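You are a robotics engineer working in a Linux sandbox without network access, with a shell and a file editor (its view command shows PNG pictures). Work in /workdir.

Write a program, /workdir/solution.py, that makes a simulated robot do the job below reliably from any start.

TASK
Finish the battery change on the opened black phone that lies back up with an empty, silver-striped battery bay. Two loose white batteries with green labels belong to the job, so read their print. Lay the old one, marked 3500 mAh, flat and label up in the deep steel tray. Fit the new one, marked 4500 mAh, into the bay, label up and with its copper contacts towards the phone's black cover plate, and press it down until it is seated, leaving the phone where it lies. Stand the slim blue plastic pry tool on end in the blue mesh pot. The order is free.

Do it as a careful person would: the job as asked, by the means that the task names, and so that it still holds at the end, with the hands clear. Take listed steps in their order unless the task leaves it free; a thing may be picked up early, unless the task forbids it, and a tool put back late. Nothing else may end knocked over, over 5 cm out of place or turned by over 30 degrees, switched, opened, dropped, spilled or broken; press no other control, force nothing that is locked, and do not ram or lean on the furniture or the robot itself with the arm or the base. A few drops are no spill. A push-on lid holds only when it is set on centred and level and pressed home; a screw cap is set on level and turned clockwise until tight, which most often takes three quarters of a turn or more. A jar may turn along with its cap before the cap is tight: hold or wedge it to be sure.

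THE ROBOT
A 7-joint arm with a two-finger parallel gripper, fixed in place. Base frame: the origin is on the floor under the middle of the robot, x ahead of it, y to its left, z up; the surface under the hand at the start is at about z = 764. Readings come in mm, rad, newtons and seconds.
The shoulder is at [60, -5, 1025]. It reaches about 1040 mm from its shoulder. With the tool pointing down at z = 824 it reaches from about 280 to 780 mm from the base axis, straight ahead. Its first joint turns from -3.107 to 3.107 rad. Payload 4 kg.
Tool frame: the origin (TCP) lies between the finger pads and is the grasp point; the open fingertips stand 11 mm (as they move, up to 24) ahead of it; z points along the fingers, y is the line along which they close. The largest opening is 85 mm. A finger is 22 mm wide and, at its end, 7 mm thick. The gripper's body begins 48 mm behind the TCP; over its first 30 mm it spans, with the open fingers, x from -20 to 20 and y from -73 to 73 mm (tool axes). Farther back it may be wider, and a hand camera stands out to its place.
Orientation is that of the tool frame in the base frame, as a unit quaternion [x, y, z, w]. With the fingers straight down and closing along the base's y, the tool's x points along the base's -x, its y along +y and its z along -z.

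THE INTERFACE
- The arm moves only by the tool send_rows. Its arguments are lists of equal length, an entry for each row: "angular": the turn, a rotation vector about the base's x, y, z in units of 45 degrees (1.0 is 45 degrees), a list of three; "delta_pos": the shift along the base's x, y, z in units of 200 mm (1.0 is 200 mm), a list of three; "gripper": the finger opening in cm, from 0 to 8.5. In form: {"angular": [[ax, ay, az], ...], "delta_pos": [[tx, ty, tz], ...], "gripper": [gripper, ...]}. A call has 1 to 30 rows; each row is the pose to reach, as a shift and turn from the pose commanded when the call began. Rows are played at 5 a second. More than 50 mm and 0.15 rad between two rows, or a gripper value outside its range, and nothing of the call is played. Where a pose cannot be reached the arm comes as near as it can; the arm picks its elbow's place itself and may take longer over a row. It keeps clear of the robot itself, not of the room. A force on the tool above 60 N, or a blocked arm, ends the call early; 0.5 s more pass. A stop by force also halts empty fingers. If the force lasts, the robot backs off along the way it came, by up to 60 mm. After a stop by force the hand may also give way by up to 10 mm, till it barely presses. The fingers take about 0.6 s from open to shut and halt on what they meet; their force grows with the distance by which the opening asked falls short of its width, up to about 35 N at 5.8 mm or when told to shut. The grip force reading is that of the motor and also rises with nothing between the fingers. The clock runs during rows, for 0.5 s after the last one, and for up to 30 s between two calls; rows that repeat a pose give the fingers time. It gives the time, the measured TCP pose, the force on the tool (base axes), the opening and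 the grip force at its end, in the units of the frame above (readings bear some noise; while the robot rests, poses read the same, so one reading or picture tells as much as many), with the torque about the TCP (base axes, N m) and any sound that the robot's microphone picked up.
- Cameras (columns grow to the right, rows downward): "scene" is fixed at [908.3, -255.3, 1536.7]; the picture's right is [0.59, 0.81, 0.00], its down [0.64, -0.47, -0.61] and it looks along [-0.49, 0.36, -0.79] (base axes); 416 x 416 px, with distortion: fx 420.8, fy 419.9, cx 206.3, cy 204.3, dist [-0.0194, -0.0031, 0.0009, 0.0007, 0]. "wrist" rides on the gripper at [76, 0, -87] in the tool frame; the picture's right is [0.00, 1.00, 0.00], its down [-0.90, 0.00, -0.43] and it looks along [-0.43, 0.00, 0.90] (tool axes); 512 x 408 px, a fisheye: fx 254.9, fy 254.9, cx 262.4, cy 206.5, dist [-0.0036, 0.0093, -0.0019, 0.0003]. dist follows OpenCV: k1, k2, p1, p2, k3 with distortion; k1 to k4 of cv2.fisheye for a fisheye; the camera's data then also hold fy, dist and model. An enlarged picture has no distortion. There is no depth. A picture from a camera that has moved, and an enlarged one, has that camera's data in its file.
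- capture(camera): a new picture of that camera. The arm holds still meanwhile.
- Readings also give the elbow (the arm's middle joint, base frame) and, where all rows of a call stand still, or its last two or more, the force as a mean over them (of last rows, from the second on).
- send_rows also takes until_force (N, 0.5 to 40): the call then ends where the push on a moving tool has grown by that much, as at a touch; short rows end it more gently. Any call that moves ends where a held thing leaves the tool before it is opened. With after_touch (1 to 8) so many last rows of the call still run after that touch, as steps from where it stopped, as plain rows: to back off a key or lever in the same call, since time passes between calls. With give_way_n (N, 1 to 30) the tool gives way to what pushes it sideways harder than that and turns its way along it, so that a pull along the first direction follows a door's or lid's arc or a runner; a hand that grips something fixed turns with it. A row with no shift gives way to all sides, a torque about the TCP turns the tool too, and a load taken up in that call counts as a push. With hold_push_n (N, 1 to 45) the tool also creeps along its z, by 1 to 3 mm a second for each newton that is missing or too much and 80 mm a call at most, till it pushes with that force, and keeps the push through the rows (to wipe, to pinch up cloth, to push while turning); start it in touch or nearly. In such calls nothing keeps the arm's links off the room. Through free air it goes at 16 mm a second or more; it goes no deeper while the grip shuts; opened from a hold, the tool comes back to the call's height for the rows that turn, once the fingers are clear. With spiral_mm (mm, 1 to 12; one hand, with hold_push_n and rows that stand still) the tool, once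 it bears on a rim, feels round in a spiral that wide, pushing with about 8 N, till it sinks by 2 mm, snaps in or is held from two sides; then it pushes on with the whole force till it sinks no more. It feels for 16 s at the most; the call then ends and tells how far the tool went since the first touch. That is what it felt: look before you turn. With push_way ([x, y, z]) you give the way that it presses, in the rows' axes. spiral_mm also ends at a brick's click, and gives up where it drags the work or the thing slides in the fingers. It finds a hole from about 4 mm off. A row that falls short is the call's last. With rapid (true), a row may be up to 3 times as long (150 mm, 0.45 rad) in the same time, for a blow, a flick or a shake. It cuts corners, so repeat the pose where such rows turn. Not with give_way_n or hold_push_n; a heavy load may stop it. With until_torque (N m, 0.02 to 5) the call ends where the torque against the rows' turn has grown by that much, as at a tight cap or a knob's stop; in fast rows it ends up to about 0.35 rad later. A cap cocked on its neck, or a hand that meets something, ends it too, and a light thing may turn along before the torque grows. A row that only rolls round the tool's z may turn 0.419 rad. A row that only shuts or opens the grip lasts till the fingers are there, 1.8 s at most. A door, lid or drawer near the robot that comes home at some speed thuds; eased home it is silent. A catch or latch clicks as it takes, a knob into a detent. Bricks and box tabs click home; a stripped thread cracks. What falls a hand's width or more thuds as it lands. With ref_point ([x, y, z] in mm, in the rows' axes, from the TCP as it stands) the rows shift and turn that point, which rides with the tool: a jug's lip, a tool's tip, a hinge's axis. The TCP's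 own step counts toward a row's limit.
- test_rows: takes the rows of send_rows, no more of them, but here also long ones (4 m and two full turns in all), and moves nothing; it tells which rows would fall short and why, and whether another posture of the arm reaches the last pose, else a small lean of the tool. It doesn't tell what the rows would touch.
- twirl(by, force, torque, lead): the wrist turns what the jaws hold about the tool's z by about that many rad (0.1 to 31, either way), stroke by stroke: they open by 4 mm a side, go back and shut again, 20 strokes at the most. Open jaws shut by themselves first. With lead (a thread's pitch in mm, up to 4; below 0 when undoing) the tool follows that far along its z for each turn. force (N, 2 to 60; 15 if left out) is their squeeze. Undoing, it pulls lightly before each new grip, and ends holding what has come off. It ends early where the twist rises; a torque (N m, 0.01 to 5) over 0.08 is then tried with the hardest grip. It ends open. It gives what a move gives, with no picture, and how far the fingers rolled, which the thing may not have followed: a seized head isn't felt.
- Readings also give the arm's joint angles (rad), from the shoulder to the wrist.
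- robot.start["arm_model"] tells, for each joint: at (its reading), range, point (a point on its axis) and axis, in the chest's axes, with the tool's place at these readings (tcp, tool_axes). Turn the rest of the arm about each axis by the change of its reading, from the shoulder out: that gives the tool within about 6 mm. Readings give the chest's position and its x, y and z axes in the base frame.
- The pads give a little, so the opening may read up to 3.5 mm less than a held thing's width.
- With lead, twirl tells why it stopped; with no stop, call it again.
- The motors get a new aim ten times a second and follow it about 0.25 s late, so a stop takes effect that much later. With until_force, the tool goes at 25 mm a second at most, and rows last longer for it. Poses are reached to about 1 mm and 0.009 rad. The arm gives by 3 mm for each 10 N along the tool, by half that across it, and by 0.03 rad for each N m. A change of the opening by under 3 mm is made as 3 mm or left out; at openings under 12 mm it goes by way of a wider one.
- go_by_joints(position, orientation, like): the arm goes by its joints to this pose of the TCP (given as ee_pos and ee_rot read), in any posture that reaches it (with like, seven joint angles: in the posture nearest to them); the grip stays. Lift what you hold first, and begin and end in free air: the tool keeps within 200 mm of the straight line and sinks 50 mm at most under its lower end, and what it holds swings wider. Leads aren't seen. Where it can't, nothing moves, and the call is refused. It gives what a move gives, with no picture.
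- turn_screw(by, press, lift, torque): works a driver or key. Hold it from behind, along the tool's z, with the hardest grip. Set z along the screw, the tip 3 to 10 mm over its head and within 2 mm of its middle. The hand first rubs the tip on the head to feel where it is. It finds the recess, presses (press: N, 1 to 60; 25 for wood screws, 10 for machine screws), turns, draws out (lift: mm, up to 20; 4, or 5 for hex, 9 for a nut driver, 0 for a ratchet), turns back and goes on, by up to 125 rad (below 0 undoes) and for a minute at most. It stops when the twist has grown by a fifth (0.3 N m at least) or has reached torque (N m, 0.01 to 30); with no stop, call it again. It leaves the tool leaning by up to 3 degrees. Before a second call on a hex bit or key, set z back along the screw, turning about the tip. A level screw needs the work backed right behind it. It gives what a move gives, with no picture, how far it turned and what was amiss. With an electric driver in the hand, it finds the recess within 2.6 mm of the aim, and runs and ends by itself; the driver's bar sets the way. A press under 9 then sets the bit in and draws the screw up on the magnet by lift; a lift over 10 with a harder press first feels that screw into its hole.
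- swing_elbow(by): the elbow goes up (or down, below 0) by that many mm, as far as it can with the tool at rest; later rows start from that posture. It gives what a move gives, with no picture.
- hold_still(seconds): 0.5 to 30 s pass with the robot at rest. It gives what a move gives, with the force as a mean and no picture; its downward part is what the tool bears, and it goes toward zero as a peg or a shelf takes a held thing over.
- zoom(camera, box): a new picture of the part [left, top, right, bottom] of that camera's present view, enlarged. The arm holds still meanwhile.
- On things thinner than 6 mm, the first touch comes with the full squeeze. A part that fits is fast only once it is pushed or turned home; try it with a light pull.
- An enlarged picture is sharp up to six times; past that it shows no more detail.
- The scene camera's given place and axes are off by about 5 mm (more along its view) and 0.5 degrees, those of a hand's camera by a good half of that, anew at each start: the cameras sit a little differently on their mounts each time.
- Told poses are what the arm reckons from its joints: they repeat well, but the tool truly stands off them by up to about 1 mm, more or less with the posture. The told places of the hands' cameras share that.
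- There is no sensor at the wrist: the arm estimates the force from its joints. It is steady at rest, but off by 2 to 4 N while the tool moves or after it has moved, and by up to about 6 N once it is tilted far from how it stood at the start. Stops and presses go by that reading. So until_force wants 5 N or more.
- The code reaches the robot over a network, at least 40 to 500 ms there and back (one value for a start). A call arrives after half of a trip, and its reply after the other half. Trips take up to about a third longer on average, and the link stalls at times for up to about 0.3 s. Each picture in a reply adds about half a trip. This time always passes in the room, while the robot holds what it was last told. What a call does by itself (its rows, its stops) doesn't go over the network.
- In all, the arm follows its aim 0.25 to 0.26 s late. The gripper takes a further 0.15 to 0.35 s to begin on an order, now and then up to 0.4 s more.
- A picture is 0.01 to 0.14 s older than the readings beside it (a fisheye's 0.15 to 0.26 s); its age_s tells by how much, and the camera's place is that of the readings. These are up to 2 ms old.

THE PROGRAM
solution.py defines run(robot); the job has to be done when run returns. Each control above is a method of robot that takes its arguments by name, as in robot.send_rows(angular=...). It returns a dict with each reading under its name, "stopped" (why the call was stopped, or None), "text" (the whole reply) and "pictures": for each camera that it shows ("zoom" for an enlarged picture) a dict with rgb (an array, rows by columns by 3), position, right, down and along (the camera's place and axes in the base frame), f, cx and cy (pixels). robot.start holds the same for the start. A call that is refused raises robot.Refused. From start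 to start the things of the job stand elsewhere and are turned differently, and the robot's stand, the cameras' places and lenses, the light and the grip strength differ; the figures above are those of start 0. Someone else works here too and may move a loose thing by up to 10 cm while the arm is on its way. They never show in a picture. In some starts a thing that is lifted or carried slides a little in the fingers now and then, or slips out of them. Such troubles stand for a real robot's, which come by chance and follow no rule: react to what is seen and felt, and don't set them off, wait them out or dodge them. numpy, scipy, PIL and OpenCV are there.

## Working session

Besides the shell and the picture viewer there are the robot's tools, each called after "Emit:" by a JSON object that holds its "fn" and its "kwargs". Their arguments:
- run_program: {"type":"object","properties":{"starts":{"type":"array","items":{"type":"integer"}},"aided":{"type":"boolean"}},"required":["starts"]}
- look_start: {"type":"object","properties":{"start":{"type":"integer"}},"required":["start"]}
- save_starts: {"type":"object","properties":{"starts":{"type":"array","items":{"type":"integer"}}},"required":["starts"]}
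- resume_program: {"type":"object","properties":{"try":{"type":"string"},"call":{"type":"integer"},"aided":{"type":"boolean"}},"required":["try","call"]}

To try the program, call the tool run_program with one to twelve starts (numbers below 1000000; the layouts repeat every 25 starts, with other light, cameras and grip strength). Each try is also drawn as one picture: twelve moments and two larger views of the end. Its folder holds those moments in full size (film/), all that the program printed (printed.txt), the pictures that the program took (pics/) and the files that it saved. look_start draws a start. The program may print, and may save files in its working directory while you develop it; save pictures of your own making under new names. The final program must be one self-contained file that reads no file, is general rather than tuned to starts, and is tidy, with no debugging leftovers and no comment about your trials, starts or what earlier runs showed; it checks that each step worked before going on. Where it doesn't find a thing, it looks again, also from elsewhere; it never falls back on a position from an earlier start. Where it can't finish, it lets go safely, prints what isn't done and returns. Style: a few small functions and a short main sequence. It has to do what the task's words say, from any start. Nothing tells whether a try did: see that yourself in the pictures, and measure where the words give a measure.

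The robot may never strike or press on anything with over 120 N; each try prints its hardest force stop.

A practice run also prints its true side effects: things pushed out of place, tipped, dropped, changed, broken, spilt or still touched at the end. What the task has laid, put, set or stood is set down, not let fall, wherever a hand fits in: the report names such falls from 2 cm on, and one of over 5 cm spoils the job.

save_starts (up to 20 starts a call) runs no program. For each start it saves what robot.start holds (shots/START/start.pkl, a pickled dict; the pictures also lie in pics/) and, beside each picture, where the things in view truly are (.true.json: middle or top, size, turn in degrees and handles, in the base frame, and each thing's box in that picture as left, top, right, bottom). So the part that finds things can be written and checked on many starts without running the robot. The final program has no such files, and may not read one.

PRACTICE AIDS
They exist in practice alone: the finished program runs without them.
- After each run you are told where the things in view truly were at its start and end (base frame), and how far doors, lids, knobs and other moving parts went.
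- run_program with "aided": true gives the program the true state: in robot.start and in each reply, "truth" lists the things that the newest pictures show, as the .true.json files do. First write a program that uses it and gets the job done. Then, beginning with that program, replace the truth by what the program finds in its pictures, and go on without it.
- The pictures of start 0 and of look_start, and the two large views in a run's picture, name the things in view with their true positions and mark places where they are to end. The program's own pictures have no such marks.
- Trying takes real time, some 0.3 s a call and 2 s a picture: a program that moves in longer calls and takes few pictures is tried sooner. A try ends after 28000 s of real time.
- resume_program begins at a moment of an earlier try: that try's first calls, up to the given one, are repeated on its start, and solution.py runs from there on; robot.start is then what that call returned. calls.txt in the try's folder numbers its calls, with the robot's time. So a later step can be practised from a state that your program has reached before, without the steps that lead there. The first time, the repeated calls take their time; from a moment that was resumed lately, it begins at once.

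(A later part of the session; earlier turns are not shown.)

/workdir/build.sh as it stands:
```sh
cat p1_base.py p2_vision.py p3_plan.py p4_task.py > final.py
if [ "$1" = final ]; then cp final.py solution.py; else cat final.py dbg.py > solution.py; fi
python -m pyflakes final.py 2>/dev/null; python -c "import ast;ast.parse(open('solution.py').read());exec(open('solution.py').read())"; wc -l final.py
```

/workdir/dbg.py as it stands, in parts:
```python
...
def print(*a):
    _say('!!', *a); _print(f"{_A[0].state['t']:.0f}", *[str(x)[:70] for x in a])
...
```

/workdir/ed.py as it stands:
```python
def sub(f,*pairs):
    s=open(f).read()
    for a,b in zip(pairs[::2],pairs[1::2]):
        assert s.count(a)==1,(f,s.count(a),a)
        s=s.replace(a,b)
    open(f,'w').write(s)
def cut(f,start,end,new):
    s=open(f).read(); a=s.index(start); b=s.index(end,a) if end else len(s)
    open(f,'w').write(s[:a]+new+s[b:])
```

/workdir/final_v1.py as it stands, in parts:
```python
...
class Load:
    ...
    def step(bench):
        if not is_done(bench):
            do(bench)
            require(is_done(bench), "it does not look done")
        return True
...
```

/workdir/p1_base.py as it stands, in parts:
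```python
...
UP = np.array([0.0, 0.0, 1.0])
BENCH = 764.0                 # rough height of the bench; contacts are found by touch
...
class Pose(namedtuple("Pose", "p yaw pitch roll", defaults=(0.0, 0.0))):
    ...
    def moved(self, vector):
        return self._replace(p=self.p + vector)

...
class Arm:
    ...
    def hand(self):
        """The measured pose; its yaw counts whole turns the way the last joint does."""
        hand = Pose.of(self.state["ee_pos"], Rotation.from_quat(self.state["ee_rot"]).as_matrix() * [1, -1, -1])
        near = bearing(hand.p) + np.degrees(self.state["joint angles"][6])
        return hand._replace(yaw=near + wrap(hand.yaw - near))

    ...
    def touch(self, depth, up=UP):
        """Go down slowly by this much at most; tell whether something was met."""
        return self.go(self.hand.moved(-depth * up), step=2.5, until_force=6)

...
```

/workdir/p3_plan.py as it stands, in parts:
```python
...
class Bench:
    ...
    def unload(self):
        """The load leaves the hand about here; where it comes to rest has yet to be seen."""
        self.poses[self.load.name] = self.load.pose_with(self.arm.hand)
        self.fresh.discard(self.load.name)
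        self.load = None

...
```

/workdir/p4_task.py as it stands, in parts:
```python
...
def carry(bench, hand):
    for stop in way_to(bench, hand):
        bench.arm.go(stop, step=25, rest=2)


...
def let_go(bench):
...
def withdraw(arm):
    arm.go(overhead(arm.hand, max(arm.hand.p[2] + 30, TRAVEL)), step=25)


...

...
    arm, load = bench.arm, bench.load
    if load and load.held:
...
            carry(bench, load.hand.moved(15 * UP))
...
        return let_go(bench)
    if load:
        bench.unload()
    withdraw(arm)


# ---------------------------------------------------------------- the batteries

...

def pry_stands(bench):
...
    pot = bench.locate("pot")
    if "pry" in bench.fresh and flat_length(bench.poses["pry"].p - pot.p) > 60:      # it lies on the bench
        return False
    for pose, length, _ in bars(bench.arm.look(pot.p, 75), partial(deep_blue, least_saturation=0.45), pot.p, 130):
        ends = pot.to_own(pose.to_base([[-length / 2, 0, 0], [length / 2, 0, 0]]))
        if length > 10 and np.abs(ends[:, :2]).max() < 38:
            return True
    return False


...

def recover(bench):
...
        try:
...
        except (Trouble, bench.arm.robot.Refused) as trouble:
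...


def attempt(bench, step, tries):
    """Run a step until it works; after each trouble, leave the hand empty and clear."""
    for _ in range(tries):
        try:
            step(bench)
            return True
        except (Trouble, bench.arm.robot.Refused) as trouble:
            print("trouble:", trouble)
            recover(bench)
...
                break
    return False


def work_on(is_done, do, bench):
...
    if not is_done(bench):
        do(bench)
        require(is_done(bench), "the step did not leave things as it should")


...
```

Emit:
{"fn": "run_program", "kwargs": {"starts": [118,119,120,121,122,123,124]}}

```text
start 118: the program ran to its end; ended at 308 s after 163 calls; force stops 0; side effects: none; picture: runs/033_start118/film.png
truly, at the start (base frame, mm): old 3500 mAh battery middle [544.0, 333.0, 766.0], turned -45.0 degrees; inside of the steel wash tray top [387.0, 250.0, 767.0], turned 61.0 degrees; smartphone middle [530.0, 188.0, 770.0], turned 133.0 degrees; pry tool middle [561.0, 115.0, 770.0], turned 147.0 degrees; blue tool pot top [658.0, -7.0, 767.0], turned -45.0 degrees; board shield middle [493.0, 154.0, 773.0], turned 133.0 degrees; mesh tool pot middle [658.0, -7.0, 808.0], turned -45.0 degrees; small work mat top [587.0, 143.0, 767.0], turned -45.0 degrees; steel wash tray middle [387.0, 250.0, 779.0], turned 61.0 degrees; new 4500 mAh battery middle [676.0, 160.0, 769.0], turned -45.0 degrees; shallow bench drawer middle [513.0, 249.0, 707.0], slid to 0.0 (shut 0.0, open 270.0)
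truly, at the end (base frame, mm): old 3500 mAh battery middle [389.0, 251.0, 770.0], turned 62.0 degrees; inside of the steel wash tray top [387.0, 250.0, 767.0], turned 61.0 degrees; smartphone middle [530.0, 188.0, 770.0], turned 133.0 degrees; pry tool middle [671.0, 7.0, 811.0], turned -45.0 degrees; blue tool pot top [658.0, -7.0, 767.0], turned -45.0 degrees; mesh tool pot middle [658.0, -7.0, 808.0], turned -45.0 degrees; small work mat top [587.0, 143.0, 767.0], turned -45.0 degrees; board shield middle [494.0, 154.0, 773.0], turned 133.0 degrees; new 4500 mAh battery middle [543.0, 200.0, 772.0], turned 133.0 degrees; display frame middle [810.0, -35.0, 767.0], turned -32.0 degrees; thick usb plug middle [800.0, -99.0, 774.0], turned 25.0 degrees; bent tweezers middle [799.0, 72.0, 765.0], turned -36.0 degrees; bent tweezer leg middle [805.0, 71.0, 765.0], turned to -0.0 degrees (shut 0.0, open 5.0); steel wash tray middle [387.0, 250.0, 779.0], turned 61.0 degrees; shallow bench drawer middle [513.0, 249.0, 707.0], slid to 0.0 (shut 0.0, open 270.0); crumpled tissue middle [846.0, 124.0, 773.0], its own corners [[808.0, 120.0, 764.0], [852.0, 91.0, 765.0], [886.0, 128.0, 772.0], [842.0, 159.0, 768.0]], 86% lying open
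truly, parts that move: shallow bench drawer slides from 0 (shut) to 270 (open) mm: 0 at the start, 0 to 0 on the way, 0 at the end; heat button slides from 0 (shut) to 2 (open) mm: -0 at the start, -0 to -0 on the way, -0 at the end; vacuum button slides from 0 (shut) to 2 (open) mm: -0 at the start, -0 to -0 on the way, -0 at the end; earbud case lid turns from 0 (shut) to 100 (open) degrees: -0 at the start, -0 to -0 on the way, -0 at the end; white phone power key slides from 0 (shut) to 0 (open) mm: -0 at the start, -0 to -0 on the way, -0 at the end; white phone charging port slides from 0 (shut) to 0 (open) mm: 0 at the start, 0 to 0 on the way, 0 at the end; bent tweezer leg turns from 0 (shut) to 5 (open) degrees: -0 at the start, -0 to -0 on the way, -0 at the end; sixty degree key slides from 0 (shut) to 2 (open) mm: -0 at the start, -0 to -0 on the way, -0 at the end
67 trouble: stopped in row 5: the held thing left the tool
179 trouble: stopped in row 11: the held thing left the tool
306 all done

start 119: the program ran to its end; ended at 269 s after 150 calls; force stops 0; side effects: none; picture: runs/033_start119/film.png
truly, at the start (base frame, mm): old 3500 mAh battery middle [580.0, 227.0, 766.0], turned -45.0 degrees; inside of the steel wash tray top [419.0, 155.0, 767.0], turned -151.0 degrees; smartphone middle [594.0, 85.0, 770.0], turned -45.0 degrees; pry tool middle [606.0, -44.0, 770.0], turned -170.0 degrees; blue tool pot top [693.0, -113.0, 767.0], turned -45.0 degrees; steel wash tray middle [419.0, 155.0, 779.0], turned -151.0 degrees; heat button middle [362.0, 322.0, 819.0], slid to -0.0 (shut 0.0, open 2.0); vacuum button middle [364.0, 321.0, 792.0], slid to -0.0 (shut 0.0, open 2.0); board shield middle [629.0, 120.0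, 773.0], turned -45.0 degrees; usb plug middle [432.0, 323.0, 767.0], turned -57.0 degrees; earbud case lid middle [464.0, 344.0, 779.0], turned to -0.0 degrees (shut 0.0, open 100.0); spare parts box middle [698.0, 363.0, 1024.0], turned -44.0 degrees; earbud case middle [464.0, 344.0, 767.0], turned -45.0 degrees; perforated silicone pad middle [386.0, 427.0, 863.0], turned -45.0 degrees; small work mat top [622.0, 37.0, 767.0], turned -45.0 degrees; spare parts box middle [701.0, 366.0, 997.0], turned -44.0 degrees
truly, at the end (base frame, mm): old 3500 mAh battery middle [419.0, 155.0, 770.0], turned 29.0 degrees; smartphone middle [594.0, 85.0, 770.0], turned -45.0 degrees; pry tool middle [707.0, -99.0, 811.0], turned -45.0 degrees; blue tool pot top [693.0, -113.0, 767.0], turned -45.0 degrees; mesh tool pot middle [693.0, -113.0, 808.0], turned -45.0 degrees; small work mat top [623.0, 37.0, 767.0], turned -45.0 degrees; new 4500 mAh battery middle [582.0, 72.0, 772.0], turned -45.0 degrees; board shield middle [629.0, 120.0, 773.0], turned -45.0 degrees; bent tweezers middle [834.0, -34.0, 765.0], turned -36.0 degrees; bent tweezer leg middle [841.0, -35.0, 765.0], turned to -0.0 degrees (shut 0.0, open 5.0); display frame middle [845.0, -141.0, 767.0], turned -32.0 degrees; thick usb plug middle [835.0, -205.0, 774.0], turned 25.0 degrees; shallow bench drawer middle [548.0, 143.0, 707.0], slid to 0.0 (shut 0.0, open 270.0); steel wash tray middle [419.0, 155.0, 779.0], turned -151.0 degrees; crumpled tissue middle [881.0, 18.0, 773.0], its own corners [[843.0, 14.0, 764.0], [887.0, -15.0, 765.0], [921.0, 22.0, 772.0], [878.0, 53.0, 768.0]], 86% lying open; rubber sheet middle [911.0, -183.0, 762.0], turned -45.0 degrees
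truly, parts that move: heat button slides from 0 (shut) to 2 (open) mm: -0 at the start, -0 to -0 on the way, -0 at the end; vacuum button slides from 0 (shut) to 2 (open) mm: -0 at the start, -0 to -0 on the way, -0 at the end; earbud case lid turns from 0 (shut) to 100 (open) degrees: -0 at the start, -0 to -0 on the way, -0 at the end; shallow bench drawer slides from 0 (shut) to 270 (open) mm: 0 at the start, 0 to 0 on the way, 0 at the end; white phone charging port slides from 0 (shut) to 0 (open) mm: 0 at the start, 0 to 0 on the way, 0 at the end; white phone power key slides from 0 (shut) to 0 (open) mm: -0 at the start, -0 to -0 on the way, -0 at the end; bent tweezer leg turns from 0 (shut) to 5 (open) degrees: -0 at the start, -0 to -0 on the way, -0 at the end; ninety degree key slides from 0 (shut) to 2 (open) mm: -0 at the start, -0 to -0 on the way, -0 at the end
268 all done

start 120: the program ran to its end; ended at 292 s after 198 calls; force stops 0; side effects: none; picture: runs/033_start120/film.png
truly, at the start (base frame, mm): old 3500 mAh battery middle [650.0, 227.0, 766.0], turned -45.0 degrees; inside of the steel wash tray top [474.0, 168.0, 767.0], turned 93.0 degrees; smartphone middle [620.0, 55.0, 770.0], turned 54.0 degrees; pry tool middle [705.0, -60.0, 770.0], turned -31.0 degrees; blue tool pot top [764.0, -113.0, 767.0], turned -45.0 degrees
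truly, at the end (base frame, mm): old 3500 mAh battery middle [471.0, 168.0, 770.0], turned 92.0 degrees; inside of the steel wash tray top [472.0, 169.0, 767.0], turned 93.0 degrees; smartphone middle [620.0, 55.0, 770.0], turned 54.0 degrees; pry tool middle [777.0, -126.0, 810.0], turned -135.0 degrees; blue tool pot top [764.0, -113.0, 767.0], turned -45.0 degrees; mesh tool pot middle [764.0, -113.0, 808.0], turned -45.0 degrees; small work mat top [693.0, 37.0, 767.0], turned -45.0 degrees; new 4500 mAh battery middle [635.0, 44.0, 772.0], turned 54.0 degrees; board shield middle [580.0, 83.0, 773.0], turned 54.0 degrees; bent tweezers middle [905.0, -34.0, 765.0], turned -36.0 degrees; display frame middle [916.0, -141.0, 767.0], turned -32.0 degrees; bent tweezer leg middle [911.0, -35.0, 765.0], turned to -0.0 degrees (shut 0.0, open 5.0); thick usb plug middle [906.0, -205.0, 774.0], turned 25.0 degrees; shallow bench drawer middle [619.0, 143.0, 707.0], slid to 0.0 (shut 0.0, open 270.0); crumpled tissue middle [952.0, 18.0, 773.0], its own corners [[914.0, 14.0, 764.0], [958.0, -15.0, 765.0], [992.0, 22.0, 772.0], [949.0, 53.0, 768.0]], 86% lying open; steel wash tray middle [472.0, 169.0, 779.0], turned 93.0 degrees
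truly, parts that move: heat button slides from 0 (shut) to 2 (open) mm: -0 at the start, -0 to -0 on the way, -0 at the end; sixty degree key slides from 0 (shut) to 2 (open) mm: -0 at the start, -0 to -0 on the way, -0 at the end; vacuum button slides from 0 (shut) to 2 (open) mm: -0 at the start, -0 to -0 on the way, -0 at the end; shallow bench drawer slides from 0 (shut) to 270 (open) mm: 0 at the start, 0 to 0 on the way, 0 at the end; earbud case lid turns from 0 (shut) to 100 (open) degrees: -0 at the start, -0 to -0 on the way, -0 at the end; white phone power key slides from 0 (shut) to 0 (open) mm: -0 at the start, -0 to -0 on the way, -0 at the end; white phone charging port slides from 0 (shut) to 0 (open) mm: 0 at the start, 0 to 0 on the way, 0 at the end; bent tweezer leg turns from 0 (shut) to 5 (open) degrees: -0 at the start, -0 to -0 on the way, -0 at the end
118 trouble: stopped in row 15: the held thing left the tool
232 trouble: stopped in row 5: the held thing left the tool
291 all done

start 121: the program ran to its end; ended at 219 s after 131 calls; force stops 0; side effects: none; picture: runs/033_start121/film.png
truly, at the start (base frame, mm): old 3500 mAh battery middle [615.0, 262.0, 766.0], turned -45.0 degrees; inside of the steel wash tray top [438.0, 205.0, 767.0], turned -126.0 degrees; smartphone middle [596.0, 100.0, 770.0], turned -135.0 degrees; pry tool middle [674.0, 144.0, 770.0], turned -169.0 degrees; blue tool pot top [728.0, -77.0, 767.0], turned -45.0 degrees; steel wash tray middle [438.0, 205.0, 779.0], turned -126.0 degrees; board shield middle [631.0, 65.0, 773.0], turned -135.0 degrees; small work mat top [658.0, 73.0, 767.0], turned -45.0 degrees; heat button middle [398.0, 358.0, 819.0], slid to -0.0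 (shut 0.0, open 2.0); shallow bench drawer middle [584.0, 178.0, 707.0], slid to 0.0 (shut 0.0, open 270.0); vacuum button middle [399.0, 356.0, 792.0], slid to -0.0 (shut 0.0, open 2.0); mesh tool pot middle [728.0, -77.0, 808.0], turned -45.0 degrees; new 4500 mAh battery middle [747.0, 90.0, 769.0], turned -45.0 degrees; usb plug middle [468.0, 358.0, 767.0], turned -57.0 degrees; earbud case lid middle [499.0, 379.0, 779.0], turned to -0.0 degrees (shut 0.0, open 100.0); spare parts box middle [734.0, 398.0, 1024.0], turned -44.0 degrees
truly, at the end (base frame, mm): old 3500 mAh battery middle [438.0, 205.0, 770.0], turned 54.0 degrees; inside of the steel wash tray top [438.0, 205.0, 767.0], turned -126.0 degrees; smartphone middle [596.0, 100.0, 770.0], turned -135.0 degrees; pry tool middle [743.0, -93.0, 811.0], turned -135.0 degrees; blue tool pot top [729.0, -78.0, 767.0], turned -45.0 degrees; mesh tool pot middle [729.0, -78.0, 808.0], turned -45.0 degrees; board shield middle [631.0, 65.0, 773.0], turned -135.0 degrees; small work mat top [658.0, 73.0, 767.0], turned -45.0 degrees; new 4500 mAh battery middle [584.0, 113.0, 772.0], turned -135.0 degrees; bent tweezers middle [870.0, 1.0, 765.0], turned -36.0 degrees; display frame middle [881.0, -105.0, 767.0], turned -32.0 degrees; bent tweezer leg middle [876.0, 1.0, 765.0], turned to -0.0 degrees (shut 0.0, open 5.0); thick usb plug middle [871.0, -170.0, 774.0], turned 25.0 degrees; shallow bench drawer middle [584.0, 178.0, 707.0], slid to 0.0 (shut 0.0, open 270.0); crumpled tissue middle [916.0, 53.0, 773.0], its own corners [[879.0, 49.0, 764.0], [923.0, 21.0, 765.0], [957.0, 57.0, 772.0], [913.0, 88.0, 768.0]], 86% lying open; steel wash tray middle [438.0, 205.0, 779.0], turned -126.0 degrees
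truly, parts that move: heat button slides from 0 (shut) to 2 (open) mm: -0 at the start, -0 to -0 on the way, -0 at the end; shallow bench drawer slides from 0 (shut) to 270 (open) mm: 0 at the start, 0 to 0 on the way, 0 at the end; vacuum button slides from 0 (shut) to 2 (open) mm: -0 at the start, -0 to -0 on the way, -0 at the end; earbud case lid turns from 0 (shut) to 100 (open) degrees: -0 at the start, -0 to -0 on the way, -0 at the end; white phone charging port slides from 0 (shut) to 0 (open) mm: 0 at the start, 0 to 0 on the way, 0 at the end; white phone power key slides from 0 (shut) to 0 (open) mm: -0 at the start, -0 to -0 on the way, -0 at the end; bent tweezer leg turns from 0 (shut) to 5 (open) degrees: -0 at the start, -0 to -0 on the way, -0 at the end; ninety degree key slides from 0 (shut) to 2 (open) mm: -0 at the start, -0 to -0 on the way, -0 at the end
218 all done

start 122: the program ran to its end; ended at 210 s after 137 calls; force stops 0; side effects: none; picture: runs/033_start122/film.png
truly, at the start (base frame, mm): old 3500 mAh battery middle [474.0, 332.0, 766.0], turned -45.0 degrees; inside of the steel wash tray top [311.0, 263.0, 767.0], turned 73.0 degrees; smartphone middle [488.0, 191.0, 770.0], turned -45.0 degrees; pry tool middle [501.0, 105.0, 770.0], turned -58.0 degrees; blue tool pot top [573.0, -23.0, 767.0], turned -39.0 degrees; spare parts box middle [592.0, 468.0, 1024.0], turned -44.0 degrees; spare parts box middle [522.0, 541.0, 1021.0], turned -44.0 degrees; steel wash tray middle [311.0, 263.0, 779.0], turned 73.0 degrees; spare parts box middle [596.0, 471.0, 997.0], turned -44.0 degrees; spare parts box middle [596.0, 471.0, 970.0], turned -45.0 degrees; spare parts box middle [523.0, 544.0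, 996.0], turned -45.0 degrees; spare parts box middle [530.0, 537.0, 970.0], turned -44.0 degrees; spare parts box middle [659.0, 403.0, 1024.0], turned -45.0 degrees; spare parts box middle [662.0, 405.0, 997.0], turned -46.0 degrees; vacuum button middle [258.0, 427.0, 792.0], slid to -0.0 (shut 0.0, open 2.0); jar lid middle [485.0, 505.0, 847.0], turned -45.0 degrees
truly, at the end (base frame, mm): old 3500 mAh battery middle [311.0, 263.0, 770.0], turned -107.0 degrees; inside of the steel wash tray top [311.0, 263.0, 767.0], turned 73.0 degrees; smartphone middle [488.0, 191.0, 770.0], turned -45.0 degrees; pry tool middle [585.0, -6.0, 811.0], turned 141.0 degrees; blue tool pot top [573.0, -23.0, 767.0], turned -39.0 degrees; mesh tool pot middle [573.0, -23.0, 808.0], turned -39.0 degrees; small work mat top [516.0, 143.0, 767.0], turned -45.0 degrees; new 4500 mAh battery middle [475.0, 178.0, 772.0], turned -45.0 degrees; board shield middle [523.0, 225.0, 773.0], turned -45.0 degrees; thick usb plug middle [729.0, -99.0, 774.0], turned 25.0 degrees; display frame middle [739.0, -35.0, 767.0], turned -32.0 degrees; bent tweezers middle [728.0, 72.0, 765.0], turned -36.0 degrees; bent tweezer leg middle [735.0, 71.0, 765.0], turned to -0.0 degrees (shut 0.0, open 5.0); shallow bench drawer middle [442.0, 249.0, 707.0], slid to 0.0 (shut 0.0, open 270.0); steel wash tray middle [311.0, 263.0, 779.0], turned 73.0 degrees; crumpled tissue middle [775.0, 124.0, 773.0], its own corners [[737.0, 119.0, 764.0], [781.0, 91.0, 765.0], [815.0, 128.0, 772.0], [772.0, 158.0, 768.0]], 86% lying open
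truly, parts that move: vacuum button slides from 0 (shut) to 2 (open) mm: -0 at the start, -0 to -0 on the way, -0 at the end; shallow bench drawer slides from 0 (shut) to 270 (open) mm: 0 at the start, 0 to 0 on the way, 0 at the end; earbud case lid turns from 0 (shut) to 100 (open) degrees: -0 at the start, -0 to -0 on the way, -0 at the end; white phone charging port slides from 0 (shut) to 0 (open) mm: 0 at the start, 0 to 0 on the way, 0 at the end; white phone power key slides from 0 (shut) to 0 (open) mm: -0 at the start, -0 to -0 on the way, -0 at the end; bent tweezer leg turns from 0 (shut) to 5 (open) degrees: -0 at the start, -0 to -0 on the way, -0 at the end; heat button slides from 0 (shut) to 2 (open) mm: -0 at the start, -0 to -0 on the way, -0 at the end
47 trouble: stopped in row 3: the held thing left the tool
210 all done

start 123: the program ran to its end; ended at 315 s after 196 calls; force stops 0; side effects: none; picture: runs/033_start123/film.png
truly, at the start (base frame, mm): old 3500 mAh battery middle [474.0, 333.0, 766.0], turned -45.0 degrees; inside of the steel wash tray top [337.0, 265.0, 767.0], turned -128.0 degrees; smartphone middle [488.0, 191.0, 770.0], turned -45.0 degrees; pry tool middle [550.0, 87.0, 770.0], turned -22.0 degrees; blue tool pot top [603.0, 11.0, 767.0], turned 132.0 degrees; perforated silicone pad middle [280.0, 533.0, 863.0], turned -45.0 degrees; spare parts box middle [522.0, 541.0, 1021.0], turned -44.0 degrees; steel wash tray middle [337.0, 265.0, 779.0], turned -128.0 degrees; earbud case lid middle [357.0, 450.0, 779.0], turned to -0.0 degrees (shut 0.0, open 100.0); usb plug middle [326.0, 429.0, 767.0], turned -57.0 degrees; spare parts box middle [523.0, 545.0, 996.0], turned -45.0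 degrees; spare parts box middle [530.0, 538.0, 970.0], turned -44.0 degrees; earbud case middle [357.0, 450.0, 767.0], turned -45.0 degrees; jar lid middle [485.0, 505.0, 847.0], turned -45.0 degrees; spare parts box middle [592.0, 469.0, 1024.0], turned -44.0 degrees; spare parts box middle [595.0, 472.0, 997.0], turned -44.0 degrees
truly, at the end (base frame, mm): old 3500 mAh battery middle [336.0, 264.0, 770.0], turned -128.0 degrees; inside of the steel wash tray top [337.0, 265.0, 767.0], turned -128.0 degrees; smartphone middle [488.0, 191.0, 770.0], turned -45.0 degrees; pry tool middle [618.0, 25.0, 811.0], turned -48.0 degrees; blue tool pot top [603.0, 11.0, 767.0], turned 132.0 degrees; mesh tool pot middle [603.0, 11.0, 808.0], turned 132.0 degrees; small work mat top [516.0, 143.0, 767.0], turned -45.0 degrees; new 4500 mAh battery middle [475.0, 178.0, 772.0], turned -45.0 degrees; board shield middle [523.0, 226.0, 773.0], turned -45.0 degrees; bent tweezers middle [728.0, 72.0, 765.0], turned -36.0 degrees; display frame middle [739.0, -35.0, 767.0], turned -32.0 degrees; bent tweezer leg middle [735.0, 71.0, 765.0], turned to -0.0 degrees (shut 0.0, open 5.0); thick usb plug middle [729.0, -99.0, 774.0], turned 25.0 degrees; crumpled tissue middle [775.0, 124.0, 773.0], its own corners [[737.0, 120.0, 764.0], [781.0, 91.0, 765.0], [815.0, 128.0, 772.0], [772.0, 159.0, 768.0]], 86% lying open; shallow bench drawer middle [442.0, 249.0, 707.0], slid to 0.0 (shut 0.0, open 270.0); steel wash tray middle [337.0, 265.0, 779.0], turned -128.0 degrees
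truly, parts that move: earbud case lid turns from 0 (shut) to 100 (open) degrees: -0 at the start, -0 to -0 on the way, -0 at the end; shallow bench drawer slides from 0 (shut) to 270 (open) mm: 0 at the start, 0 to 0 on the way, 0 at the end; white phone charging port slides from 0 (shut) to 0 (open) mm: 0 at the start, 0 to 0 on the way, 0 at the end; white phone power key slides from 0 (shut) to 0 (open) mm: -0 at the start, -0 to -0 on the way, -0 at the end; bent tweezer leg turns from 0 (shut) to 5 (open) degrees: -0 at the start, -0 to -0 on the way, -0 at the end; heat button slides from 0 (shut) to 2 (open) mm: -0 at the start, -0 to -0 on the way, -0 at the end; vacuum button slides from 0 (shut) to 2 (open) mm: -0 at the start, -0 to -0 on the way, -0 at the end
124 trouble: stopped in row 3: the held thing left the tool
208 trouble: stopped in row 6: the held thing left the tool
314 all done

start 124: the program ran to its end; ended at 301 s after 150 calls; force stops 0; side effects: none; picture: runs/033_start124/film.png
truly, at the start (base frame, mm): old 3500 mAh battery middle [580.0, 227.0, 766.0], turned -45.0 degrees; inside of the steel wash tray top [375.0, 168.0, 767.0], turned 133.0 degrees; smartphone middle [568.0, 55.0, 770.0], turned 148.0 degrees; pry tool middle [670.0, -13.0, 770.0], turned -92.0 degrees; blue tool pot top [693.0, -113.0, 767.0], turned -45.0 degrees; steel wash tray middle [375.0, 168.0, 779.0], turned 133.0 degrees; board shield middle [542.0, 13.0, 773.0], turned 148.0 degrees; heat button middle [362.0, 322.0, 819.0], slid to -0.0 (shut 0.0, open 2.0); spare parts box middle [698.0, 363.0, 1024.0], turned -44.0 degrees; small work mat top [622.0, 37.0, 767.0], turned -45.0 degrees; spare parts box middle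 [701.0, 366.0, 997.0], turned -44.0 degrees; spare parts box middle [765.0, 297.0, 1024.0], turned -45.0 degrees; spare parts box middle [702.0, 365.0, 970.0], turned -45.0 degrees; vacuum button middle [364.0, 321.0, 792.0], slid to -0.0 (shut 0.0, open 2.0); spare parts box middle [768.0, 299.0, 997.0], turned -46.0 degrees; spare parts box middle [628.0, 435.0, 1021.0], turned -44.0 degrees
truly, at the end (base frame, mm): old 3500 mAh battery middle [376.0, 170.0, 770.0], turned -45.0 degrees; inside of the steel wash tray top [376.0, 169.0, 767.0], turned 134.0 degrees; smartphone middle [568.0, 55.0, 770.0], turned 148.0 degrees; pry tool middle [706.0, -98.0, 811.0], turned 133.0 degrees; blue tool pot top [693.0, -113.0, 767.0], turned -45.0 degrees; mesh tool pot middle [693.0, -113.0, 808.0], turned -45.0 degrees; board shield middle [542.0, 13.0, 773.0], turned 148.0 degrees; small work mat top [622.0, 37.0, 767.0], turned -45.0 degrees; new 4500 mAh battery middle [577.0, 70.0, 772.0], turned 148.0 degrees; bent tweezers middle [834.0, -34.0, 765.0], turned -36.0 degrees; display frame middle [845.0, -141.0, 767.0], turned -32.0 degrees; bent tweezer leg middle [841.0, -35.0, 765.0], turned to -0.0 degrees (shut 0.0, open 5.0); thick usb plug middle [835.0, -205.0, 774.0], turned 25.0 degrees; shallow bench drawer middle [548.0, 143.0, 707.0], slid to 0.0 (shut 0.0, open 270.0); crumpled tissue middle [881.0, 18.0, 773.0], its own corners [[843.0, 14.0, 764.0], [887.0, -15.0, 765.0], [921.0, 22.0, 772.0], [878.0, 53.0, 768.0]], 86% lying open; rubber sheet middle [911.0, -183.0, 762.0], turned -45.0 degrees
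truly, parts that move: heat button slides from 0 (shut) to 2 (open) mm: -0 at the start, -0 to -0 on the way, -0 at the end; vacuum button slides from 0 (shut) to 2 (open) mm: -0 at the start, -0 to -0 on the way, -0 at the end; shallow bench drawer slides from 0 (shut) to 270 (open) mm: 0 at the start, 0 to 0 on the way, 0 at the end; earbud case lid turns from 0 (shut) to 100 (open) degrees: -0 at the start, -0 to -0 on the way, -0 at the end; white phone power key slides from 0 (shut) to 0 (open) mm: -0 at the start, -0 to -0 on the way, -0 at the end; white phone charging port slides from 0 (shut) to 0 (open) mm: 0 at the start, 0 to 0 on the way, 0 at the end; bent tweezer leg turns from 0 (shut) to 5 (open) degrees: -0 at the start, -0 to -0 on the way, -0 at the end; ninety degree key slides from 0 (shut) to 2 (open) mm: -0 at the start, -0 to -0 on the way, -0 at the end
162 trouble: stopped in row 18: the held thing left the tool
299 all done
```

```bash
cd /workdir && mkdir -p keep && cp p1_base.py p2_vision.py p3_plan.py p4_task.py keep/ && python - <<'EOF'
from ed import *
cut('p4_task.py','def recover(bench):','# ---------------------------------------------------------------- the batteries','''def empty_hand(bench, put_back):
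    """Set down what is still held, at its former place or else right here, and take the hand clear."""
    arm, load = bench.arm, bench.load
    if load and load.held:
        if put_back:
            carry(bench, load.hand.moved(15 * UP))
        arm.touch(arm.hand.p[2] - BENCH)
        return let_go(bench)
    if load:
        bench.unload()
    withdraw(arm)


''')
cut('p4_task.py','def attempt(bench, step, tries):','def work_on(','''def recover(bench):
    for put_back in True, True, False:
        try:
            return empty_hand(bench, put_back)
        except (Trouble, bench.arm.robot.Refused) as trouble:
            print("trouble while emptying the hand:", trouble)


def attempt(bench, step, tries):
    """Run a step until it works; after each trouble, leave the hand empty and clear."""
    for _ in range(tries):
        try:
            step(bench)
            return True
        except (Trouble, bench.arm.robot.Refused) as trouble:
            print("trouble:", trouble)
            recover(bench)
            if isinstance(trouble, Missing):
                break
    return False


''')
sub('p4_task.py','''def work_on(is_done, do, bench):
''','''def work_on(is_done, do, bench):
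    """Do one part of the job unless it is done already, and see that it worked."""
''')
sub('p4_task.py','''def pry_stands(bench):
''','''def pry_stands(bench):
    """Whether it shows inside the pot's rim; it is too long to lie on the pot's floor."""
''')
EOF
sh build.sh final; awk 'length>120' solution.py | wc -l; grep -n -i "start[0-9 ]\|trial\|debug\|open(\|truth\|earlier" solution.py | head; sed -n '/the job$/,$p' solution.py
```

```text
1081 final.py
0
161:        start = self.hand
799:    return [stop for stop in stops if stop is not start and stop is not hand] + [hand]
# ---------------------------------------------------------------- the job

JOBS = {"the new battery is not seated in the bay": (new_is_seated, fit_new),
        "the old battery does not lie in the tray": (old_is_laid, lay_old),
        "the pry tool does not stand in the pot": (pry_stands, stand_pry)}


def recover(bench):
    for put_back in True, True, False:
        try:
            return empty_hand(bench, put_back)
        except (Trouble, bench.arm.robot.Refused) as trouble:
            print("trouble while emptying the hand:", trouble)


def attempt(bench, step, tries):
    """Run a step until it works; after each trouble, leave the hand empty and clear."""
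    for _ in range(tries):
        try:
            step(bench)
            return True
        except (Trouble, bench.arm.robot.Refused) as trouble:
            print("trouble:", trouble)
            recover(bench)
            if isinstance(trouble, Missing):
                break
    return False


def work_on(is_done, do, bench):
    """Do one part of the job unless it is done already, and see that it worked."""
    if not is_done(bench):
        do(bench)
        require(is_done(bench), "the step did not leave things as it should")


def run(robot):
    bench = Bench(Arm(robot))
    for step in raise_arm, survey, calibrate:
        attempt(bench, step, 3)
    undone = list(JOBS)
    for _ in range(3):
        undone = [job for job in undone if not attempt(bench, partial(work_on, *JOBS[job]), 6)]
    print("\n".join("not done: " + job for job in undone) or "all done")
```

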